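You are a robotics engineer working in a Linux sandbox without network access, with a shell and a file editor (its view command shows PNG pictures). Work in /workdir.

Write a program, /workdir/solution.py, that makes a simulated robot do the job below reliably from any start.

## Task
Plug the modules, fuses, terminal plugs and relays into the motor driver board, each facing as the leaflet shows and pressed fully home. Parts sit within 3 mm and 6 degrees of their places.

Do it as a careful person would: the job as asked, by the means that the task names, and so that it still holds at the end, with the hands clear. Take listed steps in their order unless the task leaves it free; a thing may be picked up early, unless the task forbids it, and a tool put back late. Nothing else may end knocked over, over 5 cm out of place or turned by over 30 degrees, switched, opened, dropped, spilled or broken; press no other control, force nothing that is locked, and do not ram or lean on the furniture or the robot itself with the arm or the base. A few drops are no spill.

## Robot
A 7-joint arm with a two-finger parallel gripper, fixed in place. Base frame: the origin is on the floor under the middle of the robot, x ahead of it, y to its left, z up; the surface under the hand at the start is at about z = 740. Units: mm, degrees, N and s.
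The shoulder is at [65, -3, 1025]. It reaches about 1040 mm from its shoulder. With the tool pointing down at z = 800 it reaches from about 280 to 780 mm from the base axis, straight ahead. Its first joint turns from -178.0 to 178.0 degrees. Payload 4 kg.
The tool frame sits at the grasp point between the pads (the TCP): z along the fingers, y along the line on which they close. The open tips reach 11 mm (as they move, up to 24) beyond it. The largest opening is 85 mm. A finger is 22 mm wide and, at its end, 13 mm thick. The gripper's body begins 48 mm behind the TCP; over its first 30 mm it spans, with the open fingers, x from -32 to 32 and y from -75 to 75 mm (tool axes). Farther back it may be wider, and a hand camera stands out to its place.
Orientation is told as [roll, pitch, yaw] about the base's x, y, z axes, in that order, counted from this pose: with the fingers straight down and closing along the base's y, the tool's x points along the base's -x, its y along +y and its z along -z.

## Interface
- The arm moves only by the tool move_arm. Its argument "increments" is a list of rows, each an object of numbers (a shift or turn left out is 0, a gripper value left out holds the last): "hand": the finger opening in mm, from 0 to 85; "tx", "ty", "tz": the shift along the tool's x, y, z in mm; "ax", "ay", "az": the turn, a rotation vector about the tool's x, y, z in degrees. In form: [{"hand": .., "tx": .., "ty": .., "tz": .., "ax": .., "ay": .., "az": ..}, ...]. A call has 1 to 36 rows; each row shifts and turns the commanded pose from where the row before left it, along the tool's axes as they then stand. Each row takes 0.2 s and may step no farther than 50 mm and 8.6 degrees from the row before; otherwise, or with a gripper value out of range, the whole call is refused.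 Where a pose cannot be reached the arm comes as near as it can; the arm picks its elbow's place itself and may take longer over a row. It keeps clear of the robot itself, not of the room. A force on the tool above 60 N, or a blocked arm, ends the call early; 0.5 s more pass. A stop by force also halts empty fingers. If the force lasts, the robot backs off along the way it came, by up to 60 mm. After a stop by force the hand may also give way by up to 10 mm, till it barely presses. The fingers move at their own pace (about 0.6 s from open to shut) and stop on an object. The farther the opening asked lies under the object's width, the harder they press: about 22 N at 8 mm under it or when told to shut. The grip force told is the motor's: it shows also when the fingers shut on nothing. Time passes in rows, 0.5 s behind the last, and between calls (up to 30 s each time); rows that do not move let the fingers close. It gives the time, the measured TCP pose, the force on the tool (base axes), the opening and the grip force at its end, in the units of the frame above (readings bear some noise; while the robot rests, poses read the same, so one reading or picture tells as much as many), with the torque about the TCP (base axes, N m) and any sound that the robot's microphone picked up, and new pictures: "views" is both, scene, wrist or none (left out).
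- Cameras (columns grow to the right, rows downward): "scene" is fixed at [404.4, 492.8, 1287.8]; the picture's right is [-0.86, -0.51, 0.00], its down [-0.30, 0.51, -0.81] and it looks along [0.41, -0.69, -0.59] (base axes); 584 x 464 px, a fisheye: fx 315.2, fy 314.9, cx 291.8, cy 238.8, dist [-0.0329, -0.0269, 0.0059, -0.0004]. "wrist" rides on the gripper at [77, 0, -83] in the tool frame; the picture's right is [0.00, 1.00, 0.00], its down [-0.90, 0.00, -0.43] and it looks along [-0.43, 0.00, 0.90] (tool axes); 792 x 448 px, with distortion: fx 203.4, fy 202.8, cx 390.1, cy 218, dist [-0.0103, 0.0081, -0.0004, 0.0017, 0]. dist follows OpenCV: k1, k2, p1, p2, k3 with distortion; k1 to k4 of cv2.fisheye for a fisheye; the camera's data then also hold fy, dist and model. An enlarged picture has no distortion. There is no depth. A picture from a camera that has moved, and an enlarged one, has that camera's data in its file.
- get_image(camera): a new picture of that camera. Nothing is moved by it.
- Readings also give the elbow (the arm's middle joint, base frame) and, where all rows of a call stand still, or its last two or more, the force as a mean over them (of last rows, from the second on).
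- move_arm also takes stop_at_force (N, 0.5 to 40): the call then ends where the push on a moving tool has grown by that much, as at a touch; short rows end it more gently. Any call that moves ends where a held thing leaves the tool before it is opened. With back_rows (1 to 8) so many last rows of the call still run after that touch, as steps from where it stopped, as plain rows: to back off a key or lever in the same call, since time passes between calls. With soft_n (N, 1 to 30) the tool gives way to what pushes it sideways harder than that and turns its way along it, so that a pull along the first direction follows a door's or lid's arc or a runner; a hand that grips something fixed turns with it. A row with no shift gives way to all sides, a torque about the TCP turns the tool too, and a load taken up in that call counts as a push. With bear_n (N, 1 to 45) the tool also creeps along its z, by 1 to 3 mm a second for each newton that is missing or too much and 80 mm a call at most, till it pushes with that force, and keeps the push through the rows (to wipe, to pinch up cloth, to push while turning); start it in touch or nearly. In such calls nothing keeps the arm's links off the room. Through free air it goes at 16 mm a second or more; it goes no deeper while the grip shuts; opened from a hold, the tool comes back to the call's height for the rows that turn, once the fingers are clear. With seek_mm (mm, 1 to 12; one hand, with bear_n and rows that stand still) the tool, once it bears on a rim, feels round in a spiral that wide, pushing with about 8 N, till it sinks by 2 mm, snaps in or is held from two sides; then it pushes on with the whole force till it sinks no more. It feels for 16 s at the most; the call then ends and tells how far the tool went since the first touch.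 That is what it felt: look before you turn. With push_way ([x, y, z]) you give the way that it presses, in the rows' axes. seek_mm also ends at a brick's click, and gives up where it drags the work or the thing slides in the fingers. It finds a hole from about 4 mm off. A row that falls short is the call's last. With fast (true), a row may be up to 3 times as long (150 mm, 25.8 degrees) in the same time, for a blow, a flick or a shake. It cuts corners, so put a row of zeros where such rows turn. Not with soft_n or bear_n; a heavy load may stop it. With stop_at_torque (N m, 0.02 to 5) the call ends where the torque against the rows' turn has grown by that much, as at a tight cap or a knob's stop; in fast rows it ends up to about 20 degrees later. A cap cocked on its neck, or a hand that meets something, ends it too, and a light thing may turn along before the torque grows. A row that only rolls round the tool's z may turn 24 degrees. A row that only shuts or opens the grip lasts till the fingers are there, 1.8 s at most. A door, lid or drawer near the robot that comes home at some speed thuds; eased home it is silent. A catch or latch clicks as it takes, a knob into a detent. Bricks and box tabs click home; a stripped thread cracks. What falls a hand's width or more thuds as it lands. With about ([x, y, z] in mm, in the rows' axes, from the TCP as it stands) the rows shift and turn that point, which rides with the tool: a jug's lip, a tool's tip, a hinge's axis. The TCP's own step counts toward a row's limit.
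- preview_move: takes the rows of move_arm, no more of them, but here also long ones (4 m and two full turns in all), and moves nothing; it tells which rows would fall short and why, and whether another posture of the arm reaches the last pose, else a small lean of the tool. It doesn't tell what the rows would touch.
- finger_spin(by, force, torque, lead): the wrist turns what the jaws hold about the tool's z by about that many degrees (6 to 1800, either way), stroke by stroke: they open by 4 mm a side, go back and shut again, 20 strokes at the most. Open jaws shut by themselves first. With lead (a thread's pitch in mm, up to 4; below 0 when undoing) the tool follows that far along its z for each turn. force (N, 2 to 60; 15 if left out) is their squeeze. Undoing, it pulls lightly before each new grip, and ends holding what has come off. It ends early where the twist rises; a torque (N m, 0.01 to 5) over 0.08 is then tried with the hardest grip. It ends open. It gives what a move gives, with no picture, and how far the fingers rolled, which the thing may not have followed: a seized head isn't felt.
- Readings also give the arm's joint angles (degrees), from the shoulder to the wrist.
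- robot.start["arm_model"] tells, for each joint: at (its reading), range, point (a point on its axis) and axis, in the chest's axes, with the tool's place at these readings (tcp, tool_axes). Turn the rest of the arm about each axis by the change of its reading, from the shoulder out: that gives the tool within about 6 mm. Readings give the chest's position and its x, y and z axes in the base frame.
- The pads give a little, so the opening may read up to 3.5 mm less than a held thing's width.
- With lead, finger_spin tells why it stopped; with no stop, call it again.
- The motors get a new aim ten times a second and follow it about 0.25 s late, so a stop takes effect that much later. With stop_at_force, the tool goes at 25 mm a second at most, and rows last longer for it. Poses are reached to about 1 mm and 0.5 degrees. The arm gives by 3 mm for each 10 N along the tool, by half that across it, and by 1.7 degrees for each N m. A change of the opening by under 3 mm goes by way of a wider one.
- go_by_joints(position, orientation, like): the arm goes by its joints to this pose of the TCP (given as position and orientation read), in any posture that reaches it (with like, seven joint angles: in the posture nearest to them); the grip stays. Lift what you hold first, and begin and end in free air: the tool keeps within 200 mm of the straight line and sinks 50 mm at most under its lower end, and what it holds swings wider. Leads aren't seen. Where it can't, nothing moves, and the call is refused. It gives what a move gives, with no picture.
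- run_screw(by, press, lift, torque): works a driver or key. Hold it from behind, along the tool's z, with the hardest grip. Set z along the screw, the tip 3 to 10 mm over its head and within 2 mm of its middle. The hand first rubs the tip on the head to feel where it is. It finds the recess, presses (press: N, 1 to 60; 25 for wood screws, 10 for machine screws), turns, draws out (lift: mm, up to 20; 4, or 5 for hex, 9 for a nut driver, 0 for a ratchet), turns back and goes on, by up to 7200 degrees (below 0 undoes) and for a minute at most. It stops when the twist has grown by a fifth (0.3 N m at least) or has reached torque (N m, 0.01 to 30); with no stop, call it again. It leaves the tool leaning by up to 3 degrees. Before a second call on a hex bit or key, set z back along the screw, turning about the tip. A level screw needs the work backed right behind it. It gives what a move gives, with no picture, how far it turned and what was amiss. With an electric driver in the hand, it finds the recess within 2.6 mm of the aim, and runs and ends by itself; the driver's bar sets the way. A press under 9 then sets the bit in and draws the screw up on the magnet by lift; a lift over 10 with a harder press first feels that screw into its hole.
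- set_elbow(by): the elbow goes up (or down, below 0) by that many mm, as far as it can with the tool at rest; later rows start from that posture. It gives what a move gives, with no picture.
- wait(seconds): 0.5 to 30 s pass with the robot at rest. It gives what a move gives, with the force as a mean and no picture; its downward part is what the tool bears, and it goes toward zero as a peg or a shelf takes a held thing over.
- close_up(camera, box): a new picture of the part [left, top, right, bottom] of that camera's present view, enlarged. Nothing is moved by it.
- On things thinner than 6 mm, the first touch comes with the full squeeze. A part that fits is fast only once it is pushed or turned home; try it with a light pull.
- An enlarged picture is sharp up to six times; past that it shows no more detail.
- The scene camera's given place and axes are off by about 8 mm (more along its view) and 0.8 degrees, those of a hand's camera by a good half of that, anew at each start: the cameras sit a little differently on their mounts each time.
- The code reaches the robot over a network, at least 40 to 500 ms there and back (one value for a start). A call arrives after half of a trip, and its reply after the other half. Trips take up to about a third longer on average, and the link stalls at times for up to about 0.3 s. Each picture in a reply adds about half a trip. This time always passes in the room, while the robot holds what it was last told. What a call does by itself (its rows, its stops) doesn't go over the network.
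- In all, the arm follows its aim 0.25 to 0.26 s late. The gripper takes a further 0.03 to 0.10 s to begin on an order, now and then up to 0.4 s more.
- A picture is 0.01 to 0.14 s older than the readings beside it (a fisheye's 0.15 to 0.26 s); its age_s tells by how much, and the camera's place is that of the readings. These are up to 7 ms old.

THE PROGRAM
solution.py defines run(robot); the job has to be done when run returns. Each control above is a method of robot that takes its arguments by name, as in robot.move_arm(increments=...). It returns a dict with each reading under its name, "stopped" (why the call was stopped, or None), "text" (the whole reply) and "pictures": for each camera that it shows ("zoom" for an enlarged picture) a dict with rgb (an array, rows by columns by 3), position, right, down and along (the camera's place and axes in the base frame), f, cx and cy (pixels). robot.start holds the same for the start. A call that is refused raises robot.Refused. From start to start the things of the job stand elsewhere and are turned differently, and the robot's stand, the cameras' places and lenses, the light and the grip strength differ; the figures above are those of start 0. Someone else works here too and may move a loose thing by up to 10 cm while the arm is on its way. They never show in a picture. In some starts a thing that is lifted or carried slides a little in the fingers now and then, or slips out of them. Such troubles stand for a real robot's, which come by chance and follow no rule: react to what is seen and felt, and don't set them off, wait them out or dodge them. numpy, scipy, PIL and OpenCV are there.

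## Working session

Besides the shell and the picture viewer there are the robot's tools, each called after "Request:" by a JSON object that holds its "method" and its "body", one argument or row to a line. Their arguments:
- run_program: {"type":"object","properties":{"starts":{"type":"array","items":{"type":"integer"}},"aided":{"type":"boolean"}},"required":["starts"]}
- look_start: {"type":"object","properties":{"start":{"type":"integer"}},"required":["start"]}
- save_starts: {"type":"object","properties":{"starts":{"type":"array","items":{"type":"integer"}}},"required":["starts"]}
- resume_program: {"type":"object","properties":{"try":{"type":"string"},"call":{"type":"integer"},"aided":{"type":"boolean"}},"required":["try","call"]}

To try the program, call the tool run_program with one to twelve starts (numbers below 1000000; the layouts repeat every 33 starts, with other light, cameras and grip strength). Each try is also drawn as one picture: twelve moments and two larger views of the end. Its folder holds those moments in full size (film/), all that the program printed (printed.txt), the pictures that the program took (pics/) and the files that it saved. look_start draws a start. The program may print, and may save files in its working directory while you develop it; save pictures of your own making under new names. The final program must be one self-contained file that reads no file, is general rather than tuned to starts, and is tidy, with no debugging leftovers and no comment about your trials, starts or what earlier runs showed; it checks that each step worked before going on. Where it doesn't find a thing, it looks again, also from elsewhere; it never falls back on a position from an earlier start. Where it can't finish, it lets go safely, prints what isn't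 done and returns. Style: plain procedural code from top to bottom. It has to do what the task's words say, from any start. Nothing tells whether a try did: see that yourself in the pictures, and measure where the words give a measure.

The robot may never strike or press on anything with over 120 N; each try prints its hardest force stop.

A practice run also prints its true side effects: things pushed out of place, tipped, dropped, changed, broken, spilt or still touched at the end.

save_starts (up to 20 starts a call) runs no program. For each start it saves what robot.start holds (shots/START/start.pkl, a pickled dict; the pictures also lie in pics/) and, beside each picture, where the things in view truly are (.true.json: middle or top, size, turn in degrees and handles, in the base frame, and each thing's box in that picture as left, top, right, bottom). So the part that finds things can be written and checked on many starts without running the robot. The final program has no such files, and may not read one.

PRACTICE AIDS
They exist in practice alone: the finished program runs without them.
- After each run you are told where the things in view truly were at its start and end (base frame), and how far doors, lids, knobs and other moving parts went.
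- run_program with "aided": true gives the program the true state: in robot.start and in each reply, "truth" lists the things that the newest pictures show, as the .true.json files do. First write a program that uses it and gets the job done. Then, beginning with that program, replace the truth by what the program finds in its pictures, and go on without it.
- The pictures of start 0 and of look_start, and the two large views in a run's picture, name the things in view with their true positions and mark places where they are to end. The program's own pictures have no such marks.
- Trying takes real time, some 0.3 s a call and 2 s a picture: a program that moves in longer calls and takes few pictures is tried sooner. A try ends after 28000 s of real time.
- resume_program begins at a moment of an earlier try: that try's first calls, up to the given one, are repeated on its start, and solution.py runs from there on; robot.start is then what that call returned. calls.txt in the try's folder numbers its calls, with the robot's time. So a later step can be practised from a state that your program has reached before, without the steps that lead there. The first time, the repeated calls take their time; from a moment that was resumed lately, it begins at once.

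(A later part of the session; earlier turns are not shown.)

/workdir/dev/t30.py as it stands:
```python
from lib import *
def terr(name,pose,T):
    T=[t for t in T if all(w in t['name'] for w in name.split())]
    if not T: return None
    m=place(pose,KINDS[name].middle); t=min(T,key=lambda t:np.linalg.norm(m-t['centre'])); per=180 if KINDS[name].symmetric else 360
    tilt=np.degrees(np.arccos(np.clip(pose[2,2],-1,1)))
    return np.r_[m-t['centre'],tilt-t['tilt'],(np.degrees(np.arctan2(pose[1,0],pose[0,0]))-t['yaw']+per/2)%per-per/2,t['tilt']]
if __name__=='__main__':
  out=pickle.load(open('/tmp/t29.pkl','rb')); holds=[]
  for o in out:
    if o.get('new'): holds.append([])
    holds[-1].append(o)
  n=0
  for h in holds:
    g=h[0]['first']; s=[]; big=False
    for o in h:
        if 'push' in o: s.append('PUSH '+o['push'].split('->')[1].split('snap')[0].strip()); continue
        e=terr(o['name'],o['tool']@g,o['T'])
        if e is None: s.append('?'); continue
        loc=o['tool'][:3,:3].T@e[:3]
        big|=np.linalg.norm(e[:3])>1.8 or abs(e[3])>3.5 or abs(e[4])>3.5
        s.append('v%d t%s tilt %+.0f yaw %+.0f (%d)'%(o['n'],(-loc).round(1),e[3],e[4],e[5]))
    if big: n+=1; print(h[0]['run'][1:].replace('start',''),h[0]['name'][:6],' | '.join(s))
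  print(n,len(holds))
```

```bash
cd /workdir; ls; ls /tmp/t31_*.pkl; cat /tmp/bash_jobs.1000/6b84de9b13ff/rc; tail -3 /tmp/o0 /tmp/o1; wc -l src/*
```

```text
__pycache__
dev
m.png
m2.png
m3.png
pics
runs
shots
solution.py
src
src_v1
src_v2
src_v3
src_v4
src_v5
src_v6
start0
   234 src/10_models.py
   282 src/20_geometry.py
   494 src/30_vision.py
   230 src/40_motion.py
   444 src/50_find.py
   304 src/60_plan.py
   423 src/70_work.py
  2411 totalls: cannot access '/tmp/t31_*.pkl': No such file or directory
cat: /tmp/bash_jobs.1000/6b84de9b13ff/rc: No such file or directory
tail: option used in invalid context -- 3
```

```bash
cd /workdir; cat dev/t31.py; cat dev/build.sh; cat dev/summ.sh
```

```text
from t30 import *
import lib
out=pickle.load(open('/tmp/t29.pkl','rb')); holds=[]
for o in out:
    if o.get('new'): holds.append([])
    holds[-1].append(o)
res=[]; k=int(sys.argv[1])
FAM={'firm':[2e4,2000,2e4,15,10,8],'a':[300,3000,300,6,10,0.5],'b':[1500,3000,1500,6,10,0.5],'c':[1500,1e4,1500,3,10,1.5],'loose':[300,100,300,6,10,0.5]}
for hi,h in enumerate(holds):
    if hi%2!=k: continue
    g=h[0]['first']; pushed_=False
    for o in h:
        if 'push' in o: pushed_=True; continue
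        v=loadstate(o['run'],o['n']); part=job.held; paint_backdrop(v,part); name=part.name; middle=KINDS[name].middle
        expected,closing=job.tool@g,job.tool[:3,1]
        if terr(name,expected,o['T']) is None: continue
        sight,level=unit(place(expected,middle)-v.camera[:3,3]),unit(np.cross(closing,UP))
        axes=np.kron(np.eye(2),np.c_[level,closing,np.cross(level,closing)])
        fits=[];fam=[]
        for f,st in FAM.items():
            S=[(0,0,0)] if f=='firm' else itertools.product((0,-8,8),(0,-18,18),(0,-2.5,2.5)) if f=='loose' else itertools.product((0,-7,7),(0,),(0,-2.5,2.5))
            for askew,turned,slid in S:
                slip=np.r_[np.radians(askew*sight+turned*closing),slid*np.cross(sight,closing)]
                fit=fit_edges(name,twisted(expected,middle,slip),[v],prior=(expected,axes@np.diag(st)@axes.T))
                if any(f==f2 and apart(fit[0],q[0],middle)[0]<.15 and apart(fit[0],q[0])[1]<.5 for q,f2 in zip(fits,fam)): continue
                fits.append(fit); fam.append(f)
        poses=[p for p,_ in fits]
        res.append(dict(run=o['run'],n=o['n'],name=name,pushed=pushed_,fam=np.array(fam),agree=np.array([a for _,a in fits]),
            moves=np.array([difference(expected,p,middle)@axes for p in poses]),sup=np.array([edge_support(name,p,v) for p in poses]),
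            fine=fine_scores(name,poses,[v],doubt=0.5)[0],err=np.array([terr(name,p,o['T']) for p in poses]),err0=terr(name,expected,o['T']),xup=abs(expected[2,0]),old=o['old'],sight=sight))
pickle.dump(res,open('/tmp/t31_%d.pkl'%k,'wb'))
#!/bin/bash
# usage: build.sh [extra files]  -> solution.py
cd /workdir; cat src/*.py "$@" > solution.py; python3 -m py_compile solution.py && echo built $(wc -l < solution.py)
#!/bin/bash
# usage: summ.sh runprefix
for d in /workdir/runs/$1*; do echo "##### $(basename $d) plans $(grep -c 'plan_' $d/log.txt)"; awk '/=== /{sec=$0; sub(/.*=== /,"",sec)} /SETBACK|NOTHING|NONE|FALSE|DOUBT|FAILED|UNWIND|HEARD|press_home -> False|push_in -> False|True snap False|plan_push|search_for|survey \([1-9]|END|Traceback|Error|shift_seen -> None|make_sure -> False|missing \{.+\}/{l=$0; gsub(/  +/," ",l); k=l; sub(/^ *[0-9.]+/,"",k); if(k==prev){n++} else {if(n)print "   (x" n+1 ")"; n=0; print "[" sec "]" substr(l,1,170)}; prev=k}' $d/log.txt; done
```

```bash
cd /workdir; cat src/70_work.py
```

```text
# ---------------------------------------------------------------------------------------------
# Picking, setting down and plugging in
# ---------------------------------------------------------------------------------------------

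SQUEEZE = 10  # how far under a part's width the fingers are told to shut
# Where the pins feel for their slots, along the pads and across them.
FEELING = [(0, 0), (0, 0), (1.6, 0), (-1.6, 0), (0, 1.3), (0, -1.3), (3, 0), (-3, 0)]


def without(parts, *excepted):
    return [part for part in parts if not any(part is other for other in excepted)]


def view_of(part):
    view = look(middle_of(part), 70)
    paint_backdrop(view, part)
    return view


def shift_seen(part):
    """How far a loose part lies from where it was seen, judged from here; None if it is gone."""
    stiffness = np.diag([3000.0] * 3 + [2, 2, 300])
    pose, agreement = fit_edges(part.name, part.pose, [view_of(part)], prior=(part.pose, stiffness))
    twist = difference(part.pose, pose, KINDS[part.name].middle)
    if agreement < 0.33 or np.linalg.norm(twist[3:]) > 1.8 or apart(pose, part.pose)[1] > 6:
        return np.zeros(3) if part.confirmed else None
    return twist[3:] * [1, 1, 0] * (0.6 if agreement > 0.6 else 0)


def come_down(part, tool, tolerance):
    """Bring the fingers down beside a part, gently."""
    part.tried.append((inverse(part.pose) @ tool)[:3, :3])
    out = way_out(tool)
    slide(shifted(tool, 30 * out))
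    if not feel(shifted(tool, 4 * out), 4, stride=4):
        feel(tool, 3, stride=1)
    if job.reading["stopped"] and apart(job.tool, tool)[0] > 2.5:
        raise Setback("the fingers met something on their way down")
    edge_to(tool, tolerance)


def hover(plan, opening):
    """Go to the pose over a plan's start; a side that there is no way to counts as tried."""
    try:
        travel(shifted(plan.tool, HOVER * way_out(plan.tool)), opening)
    except Setback:
        plan.part.tried.append((inverse(plan.part.pose) @ plan.tool)[:3, :3])
        raise


def push(plan):
    """Slide a loose part along with the shut fingertips."""
    hover(plan, 0)
    come_down(plan.part, plan.tool, 0.5)
    start = job.tool
    feel(shifted(job.aim, plan.length * plan.way), 6, stride=3)
    plan.part.pose = pushed(plan.part, plan.way, (job.tool - start)[:3, 3] @ plan.way)
    end = shifted(job.tool, UP - 2 * plan.way)
    slide(end, stride=2)
    slide(shifted(end, HOVER * way_out(end)), stride=10)
    look_again(plan.part)


def pick(plan):
    """Take hold of a loose part and lift it."""
    part = plan.part
    hover(plan, plan.opening)
    shift = shift_seen(part)
    if shift is None:
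        raise Setback("it isn't where it was")
    part.pose, tool = shifted(part.pose, shift), shifted(plan.tool, shift)
    come_down(part, tool, 0.45 if KINDS[part.name].symmetric else 0.7)
    part.grip = inverse(job.tool) @ part.pose
    part.grip[1, 3] = (inverse(tool) @ part.pose)[1, 3]
    set_fingers(max(plan.width - SQUEEZE, 0))
    part.width, part.first_grip = job.reading["opening"], part.grip
    if not max(plan.width - 6, 2) < part.width < plan.width + 3:
        set_fingers(plan.opening)
        raise Setback("the fingers didn't close on it as planned")
    job.held = part
    slide(shifted(tool, 6 * UP), stride=3)
    slide(shifted(tool, HOVER * UP), stride=15)
    measure_grip(part)


def measure_grip(part):
    """See how the held part sits in the fingers, where it may slide, turn or jam askew.

    Gives the fit, with its lead over the part facing the other way.
    """
    name, middle, view = part.name, KINDS[part.name].middle, view_of(part)
    expected, closing = job.tool @ part.first_grip, job.tool[:3, 1]
    sight, level = unit(middle_of(part) - view.camera[:3, 3]), unit(np.cross(closing, UP))
    axes = np.kron(np.eye(2), np.c_[level, closing, np.cross(level, closing)])
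    firm, loose = ((expected, axes @ np.diag(stiffness) @ axes.T)
                   for stiffness in ([2e4, 2000, 2e4, 15, 10, 8], [300, 100, 300, 6, 10, 0.5]))
    slips = [np.r_[np.radians(askew * sight + turned * closing), slid * np.cross(sight, closing)]
             for askew, turned, slid in itertools.product((0, -8, 8), (0, -18, 18), (0, -2.5, 2.5))]
    fits = [fit_edges(name, expected, [view], prior=firm)]
    fits += [fit_edges(name, twisted(expected, middle, slip), [view], prior=loose) for slip in slips]
    poses, stiff = [pose for pose, _ in fits], KINDS[name].area / 2
    moves = np.array([difference(expected, pose, middle) @ axes for pose in poses])
    merits = (np.array([edge_support(name, pose, view) for pose in poses])
              + fine_scores(name, poses, [view], doubt=0.5)[0] / 12
              - moves ** 2 @ [stiff, stiff, stiff, 0.7, 1, 0.15] - 4 * (np.arange(len(poses)) > 0))
    fit, = rate_fits(name, [fits[merits.argmax()]], [view])
    part.pose, part.grip = fit.pose, inverse(job.tool) @ fit.pose
    if merits.argmax() > 0:
        part.first_grip = part.grip
    fit.lead = facing_lead(fit, [view])
    return fit


def let_go(part, spare):
    """Ease off, open the fingers by `spare` mm and draw them away."""
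    follow([shifted(job.tool, 0.2 * UP)] * 2)
    job.held = None
    set_fingers(min(part.width + spare, 85), rows=3)
    start, out = job.aim, way_out(job.aim)
    slide(shifted(start, 10 * out), stride=5)
    slide(shifted(start, HOVER * out))


def lower_until_touch(goal):
    if not feel(shifted(goal, 5 * UP), 4, stride=4):
        feel(shifted(goal, -3 * UP), 2.5, stride=0.8)


def put_aside(part):
    """Set the held part down on a free stretch of the table, so that it can be gripped better."""
    for tool in resting_places(part):
        lying = tool @ part.grip
        try:
            travel(shifted(tool, HOVER * UP))
        except Setback:
            if job.held is None:
                raise
            continue
        measure_grip(part)
        if apart(lying @ inverse(part.grip), tool)[1] < 10:
            tool = lying @ inverse(part.grip)
        slide(shifted(tool, 25 * UP))
        lower_until_touch(tool)
        let_go(part, 10)
        rest, found = rest_of(part.name, part.pose), look_again(part)
        if found is not None and rest_of(part.name, found.pose) != rest:
            job.toppled[part.name, rest] += 1
        return
    raise Setback("there is no place to set it down")


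def pushes(home, start, stride):
    """Push down in steps from `start` mm above the tool pose `home`, giving way to the side.

    After each step it gives the tool's height above `home` and the force; it ends at a snap.
    """
    idle, aside = np.array(job.reading["ft_force"]), np.zeros(3)
    outward = unit((home[:3, 3] - job.shoulder) * [1, 1, 0])
    force, job.snapped = np.zeros(3), False
    for height in np.arange(start - stride, -40, -stride):
        goal = shifted(home, aside + height * UP - 0.06 * max(force[2], 0) * outward)
        moved = follow(straight(job.aim, goal, stride / 2 + 0.1) + [goal])
        force = job.reading["ft_force"] - idle
        yield job.tool[2, 3] - home[2, 3], force[2]
        if job.snapped or not moved or np.linalg.norm((job.tool - home)[:2, 3]) > 3.2:
            return
        aside[:2] += force[:2] / 8 * (force[2] > 2)


def push_in(home, pins):
    """Push the held part's pins into the slots under them; tells whether they went in."""
    touch = None
    for height, force in pushes(home, pins + 1, 2.5):
        if job.snapped:
            return True
        if force < 2.5 and height < pins - 4.5:
            return False
        if touch is None and force > 2:
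            touch = height
        if force > 15 and touch - height < 0.9:
            return False
        if force > 22:
            return True
    return False


def in_socket(name, pose, seat):
    """Whether a part at some pose has its pins in the socket and faces the right way."""
    x, y, height = (inverse(seat) @ pose)[:3, 3]
    return (np.hypot(x, y) < 2.2 and -3 < height < KINDS[name].pin_length - 0.5
            and min(apart(pose, turned)[1] for turned in twins(name, seat)) < 14)


def best_seat(part, seat):
    """The seat, turned by half a turn if that suits the grip; None if the grip doesn't allow it."""
    poses, widths = inverse(part.grip)[None], np.array([part.width])
    costs = [seating_costs(part, shifted(pose, 3 * UP), poses, widths)[0]
             for pose in twins(part.name, seat)]
    return twins(part.name, seat)[np.argmin(costs)] if np.isfinite(min(costs)) else None


def plug_in(part, seat):
    """Feel the held part into its socket and let go of it there; tells whether that worked."""
    pins, seat = KINDS[part.name].pin_length, best_seat(part, seat)
    if seat is None:
        return False
    travel(shifted(seat @ inverse(part.grip), (pins + 40) * UP))
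    for along, across in FEELING:
        slide(shifted(seat @ inverse(part.grip), (pins + 14) * UP))
        fit = measure_grip(part)
        if fit.agreement < 0.25 or min(part.lead, 200) + fit.lead < 0 or best_seat(part, seat) is None:
            return False
        home = seat @ inverse(part.grip)
        closing = unit(home[:3, 1] * [1, 1, 0])
        home = shifted(home, along * np.cross(closing, UP) + across * closing)
        slide(shifted(home, (pins + 12) * UP), stride=8)
        if feel(shifted(home, (pins + 3) * UP), 4, stride=3):
            slide(shifted(job.tool, 15 * UP), stride=5)
            continue
        edge_to(shifted(home, (pins + 2.5) * UP), 0.8)
        if push_in(home, pins):
            if not job.snapped:
                follow([shifted(job.tool, -1.5 * UP)] * 2)
                measure_grip(part)
            if job.snapped or in_socket(part.name, part.pose, seat):
                part.snapped = job.snapped
                let_go(part, 8)
                return True
        slide(shifted(job.tool, (pins + 6) * UP), stride=4)
    return False


def looks_home(part, views):
    """Whether a plugged part shows in the views as it should at its seat."""
    stiffness = np.diag([3000, 3000, 3000, 5, 5, 5])
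    fit, = rate_fits(part.name, [fit_edges(part.name, part.pose, views, prior=(part.pose, stiffness))],
                     views)
    distance, angle = apart(fit.pose, part.pose)
    return (fit.agreement > 0.4 and fit.match > 0.3 and distance < 2.2 and angle < 5
            and facing_lead(fit, views) > -30)


def press_home(part):
    """Press a part that stands in its socket with the fingertips; tells whether it feels home."""
    opening, top = KINDS[part.name].press
    turns = turn("z", [0, 180] if opening else [0, 180, 90, 270]) @ TOOL_DOWN
    tools = part.pose @ make_pose(turns, (top + tip_reach(opening)) * UP)
    openings = np.full(len(tools), opening)
    costs = reach_costs(tools) + room_costs(tools, openings, openings, surroundings(part))
    costs += abs(posture(tools)[0] - job.reading["joint angles"]).max(1) / 200
    home = tools[costs.argmin()]
    travel(shifted(home, 45 * UP), opening)
    touched = feel(shifted(home, 8 * UP), 3, stride=5) or feel(shifted(home, -2.5 * UP), 3, stride=2)
    height = job.tool[2, 3] - home[2, 3]
    if touched and height < KINDS[part.name].pin_length + 2:
        for height, force in pushes(home, height, 4):
            if force > 23 or height < -3:
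                break
        part.snapped |= job.snapped
    slide(shifted(job.tool, 8 * UP), stride=4)
    slide(shifted(home, HOVER * UP))
    return touched and -2.4 < height < (2 if part.snapped else 0.8)


def make_sure(part):
    """Look at a plugged part from two sides and press it; tells whether it is home."""
    views = []
    for _ in range(2):
        views.append(look_anew(middle_of(part), 80, views))
        paint_backdrop(views[-1], part)
    fit = search_pose(part.name, views, middle_of(part), 4, [part.pose, shifted(part.pose, 3 * UP)])
    if fit.agreement > 0.45 and fit.match > 0.3 and not in_socket(part.name, fit.pose, part.pose):
        return False
    return press_home(part)


def get_free():
    """After a setback: put down what is still held and lift the hand clear of everything."""
    part = job.held
    if part is not None:
        height = above_ground(place(part.pose, KINDS[part.name].hull)).min()
        try:
            lower_until_touch(shifted(job.tool, -max(height, 0) * UP))
            let_go(part, 10)
        except Setback:
            pass
    tips = place(job.tool, corners(finger_boxes(0, 85)).reshape(-1, 3))[:, 2].min()
    if tips < job.table + HOVER:
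        slide(shifted(job.tool, (job.table + HOVER + 5 - tips) * UP), stride=8)


def look_again(part):
    """Forget where a part was and find it afresh; gives it, or None if it is lost."""
    job.loose, job.fitted = without(job.loose, part), without(job.fitted, part)
    point, known = middle_of(part), list(job.loose)
    if not (above_ground(point) < 30 and inspect(point) and part.name not in missing()):
        search_for(part.name, point)
    found = min((other for other in without(job.loose, *known) if other.name == part.name),
                key=lambda other: np.linalg.norm(middle_of(other) - point), default=None)
    if found is not None:
        found.pose = min(twins(part.name, found.pose), key=lambda pose: apart(pose, part.pose)[1])
        found.tried, found.confirmed = part.tried, apart(found.pose, part.pose)[0] < 2.5
    return found


def plans(name, seat):
    """Steps that would bring one of a kind of part nearer to a seat, the best first.

    What lies on the socket is taken away first. A part that can't be gripped is pushed to
    where it can be; failing that, its neighbours are moved.
    """
    parts = sorted((part for part in job.loose if part.name == name),
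                   key=lambda part: apart(part.pose, job.tool)[0] + 200 * len(part.tried))
    yield from (SimpleNamespace(action="press", part=part)
                for part in parts if in_socket(name, part.pose, seat))
    room = KINDS[name].solid + [[-2, -2, 0], [2, 2, 30]]
    in_the_way = [part for part in job.loose if clearance(seat[None], room, [part_body(part)])[0] < 0]
    targets = in_the_way or parts
    yield from (plan_grip(part, seat if part.name == name else None) for part in targets)
    yield from map(plan_push, targets)
    neighbours = [other for part in targets for other in without(job.loose, part)
                  if apart(part.pose, other.pose)[0] < 80]
    yield from map(plan_grip, neighbours)
    yield from map(plan_push, neighbours)


def carry_out(plan, seat):
    """Take one step towards filling a seat; tells whether its part is home now."""
    part = plan.part
    if plan.action == "push":
        push(plan)
        return False
    if plan.action != "press":
        pick(plan)
        if plan.action == "move" or not plug_in(part, seat):
            put_aside(part)
            return False
    part.pose = seat
    job.loose, job.fitted = without(job.loose, part), job.fitted + [part]
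    if part.snapped and looks_home(part, [view_of(part)]) and press_home(part) or make_sure(part):
        return True
    look_again(part)
    return False


def fill(spot, attempts):
    """Get a part into one of the PLACES; tells whether it is home."""
    label, name, _, _ = spot
    seat = seat_of(spot)
    for attempt in range(attempts):
        if attempt == 8:
            job.loose = []
            follow_up(survey(), 1.0, -2.5)
        if not any(part.name == name for part in job.loose):
            search_for(name)
        plan = next(filter(None, plans(name, seat)), None)
        if plan is None:
            return False
        try:
            if carry_out(plan, seat):
                return True
        except (Setback, job.robot.Refused) as setback:
            print(f"{label}: {setback}")
            get_free()
            look_again(plan.part)
    return False


def review():
    """Look over the board once more; a place whose part doesn't pass goes back on the list."""
    views = board_views(0)
    for spot in [spot for spot in PLACES if spot not in job.todo]:
        part = min(job.fitted, key=lambda part: apart(part.pose, seat_of(spot))[0])
        near = sorted((view for view in views if inside(view, project(view, middle_of(part)), 40)),
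                      key=lambda view: -pixels_per_mm(view, middle_of(part)))[:3]
        for view in near:
            paint_backdrop(view, part)
        try:
            home = near and looks_home(part, near) or make_sure(part)
        except Setback:
            home = False
        if not home:
            job.todo.append(spot)
            look_again(part)


def begin(robot):
    """Note what the robot tells of itself at the start."""
    job.robot, job.random = robot, np.random.default_rng(0)
    job.held, job.board, job.leaflet, job.loose, job.fitted = None, None, None, [], []
    job.todo, job.snapped, job.surveys, job.toppled = list(PLACES), False, 0, Counter()
    note(robot.start)
    job.aim = job.tool
    pan, lift = robot.start["arm_model"]["point"][:2]
    chest = make_pose(np.transpose(robot.start["chest axes"]), robot.start["chest position"])
    job.shoulder = place(chest, np.array([pan[0], pan[1], lift[2]]))
    wrist = robot.start["pictures"]["wrist"]
    job.mount = inverse(job.tool) @ camera_pose(wrist)
    job.lens = SimpleNamespace(size=np.array(wrist["rgb"].shape[1::-1]), focal=wrist["f"],
                               centre=np.array([wrist["cx"], wrist["cy"]]))


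def run(robot):
    begin(robot)
    try:
        follow_up(set_up(), 1.0, -2.5)
        for name in missing():
            if name in missing():
                search_for(name)
        for attempts in (16, 8, 5):
            for spot in list(job.todo):
                if fill(spot, attempts):
                    job.todo.remove(spot)
            review()
            if not job.todo:
                break
        travel(aimed(0, 0, job.board[:3, 3], 280), 85)
    except (Setback, robot.Refused) as setback:
        print(f"Stopped: {setback}")
        get_free()
    print("Not done: " + ", ".join(spot[0] for spot in job.todo) if job.todo else "All parts are home.")
```

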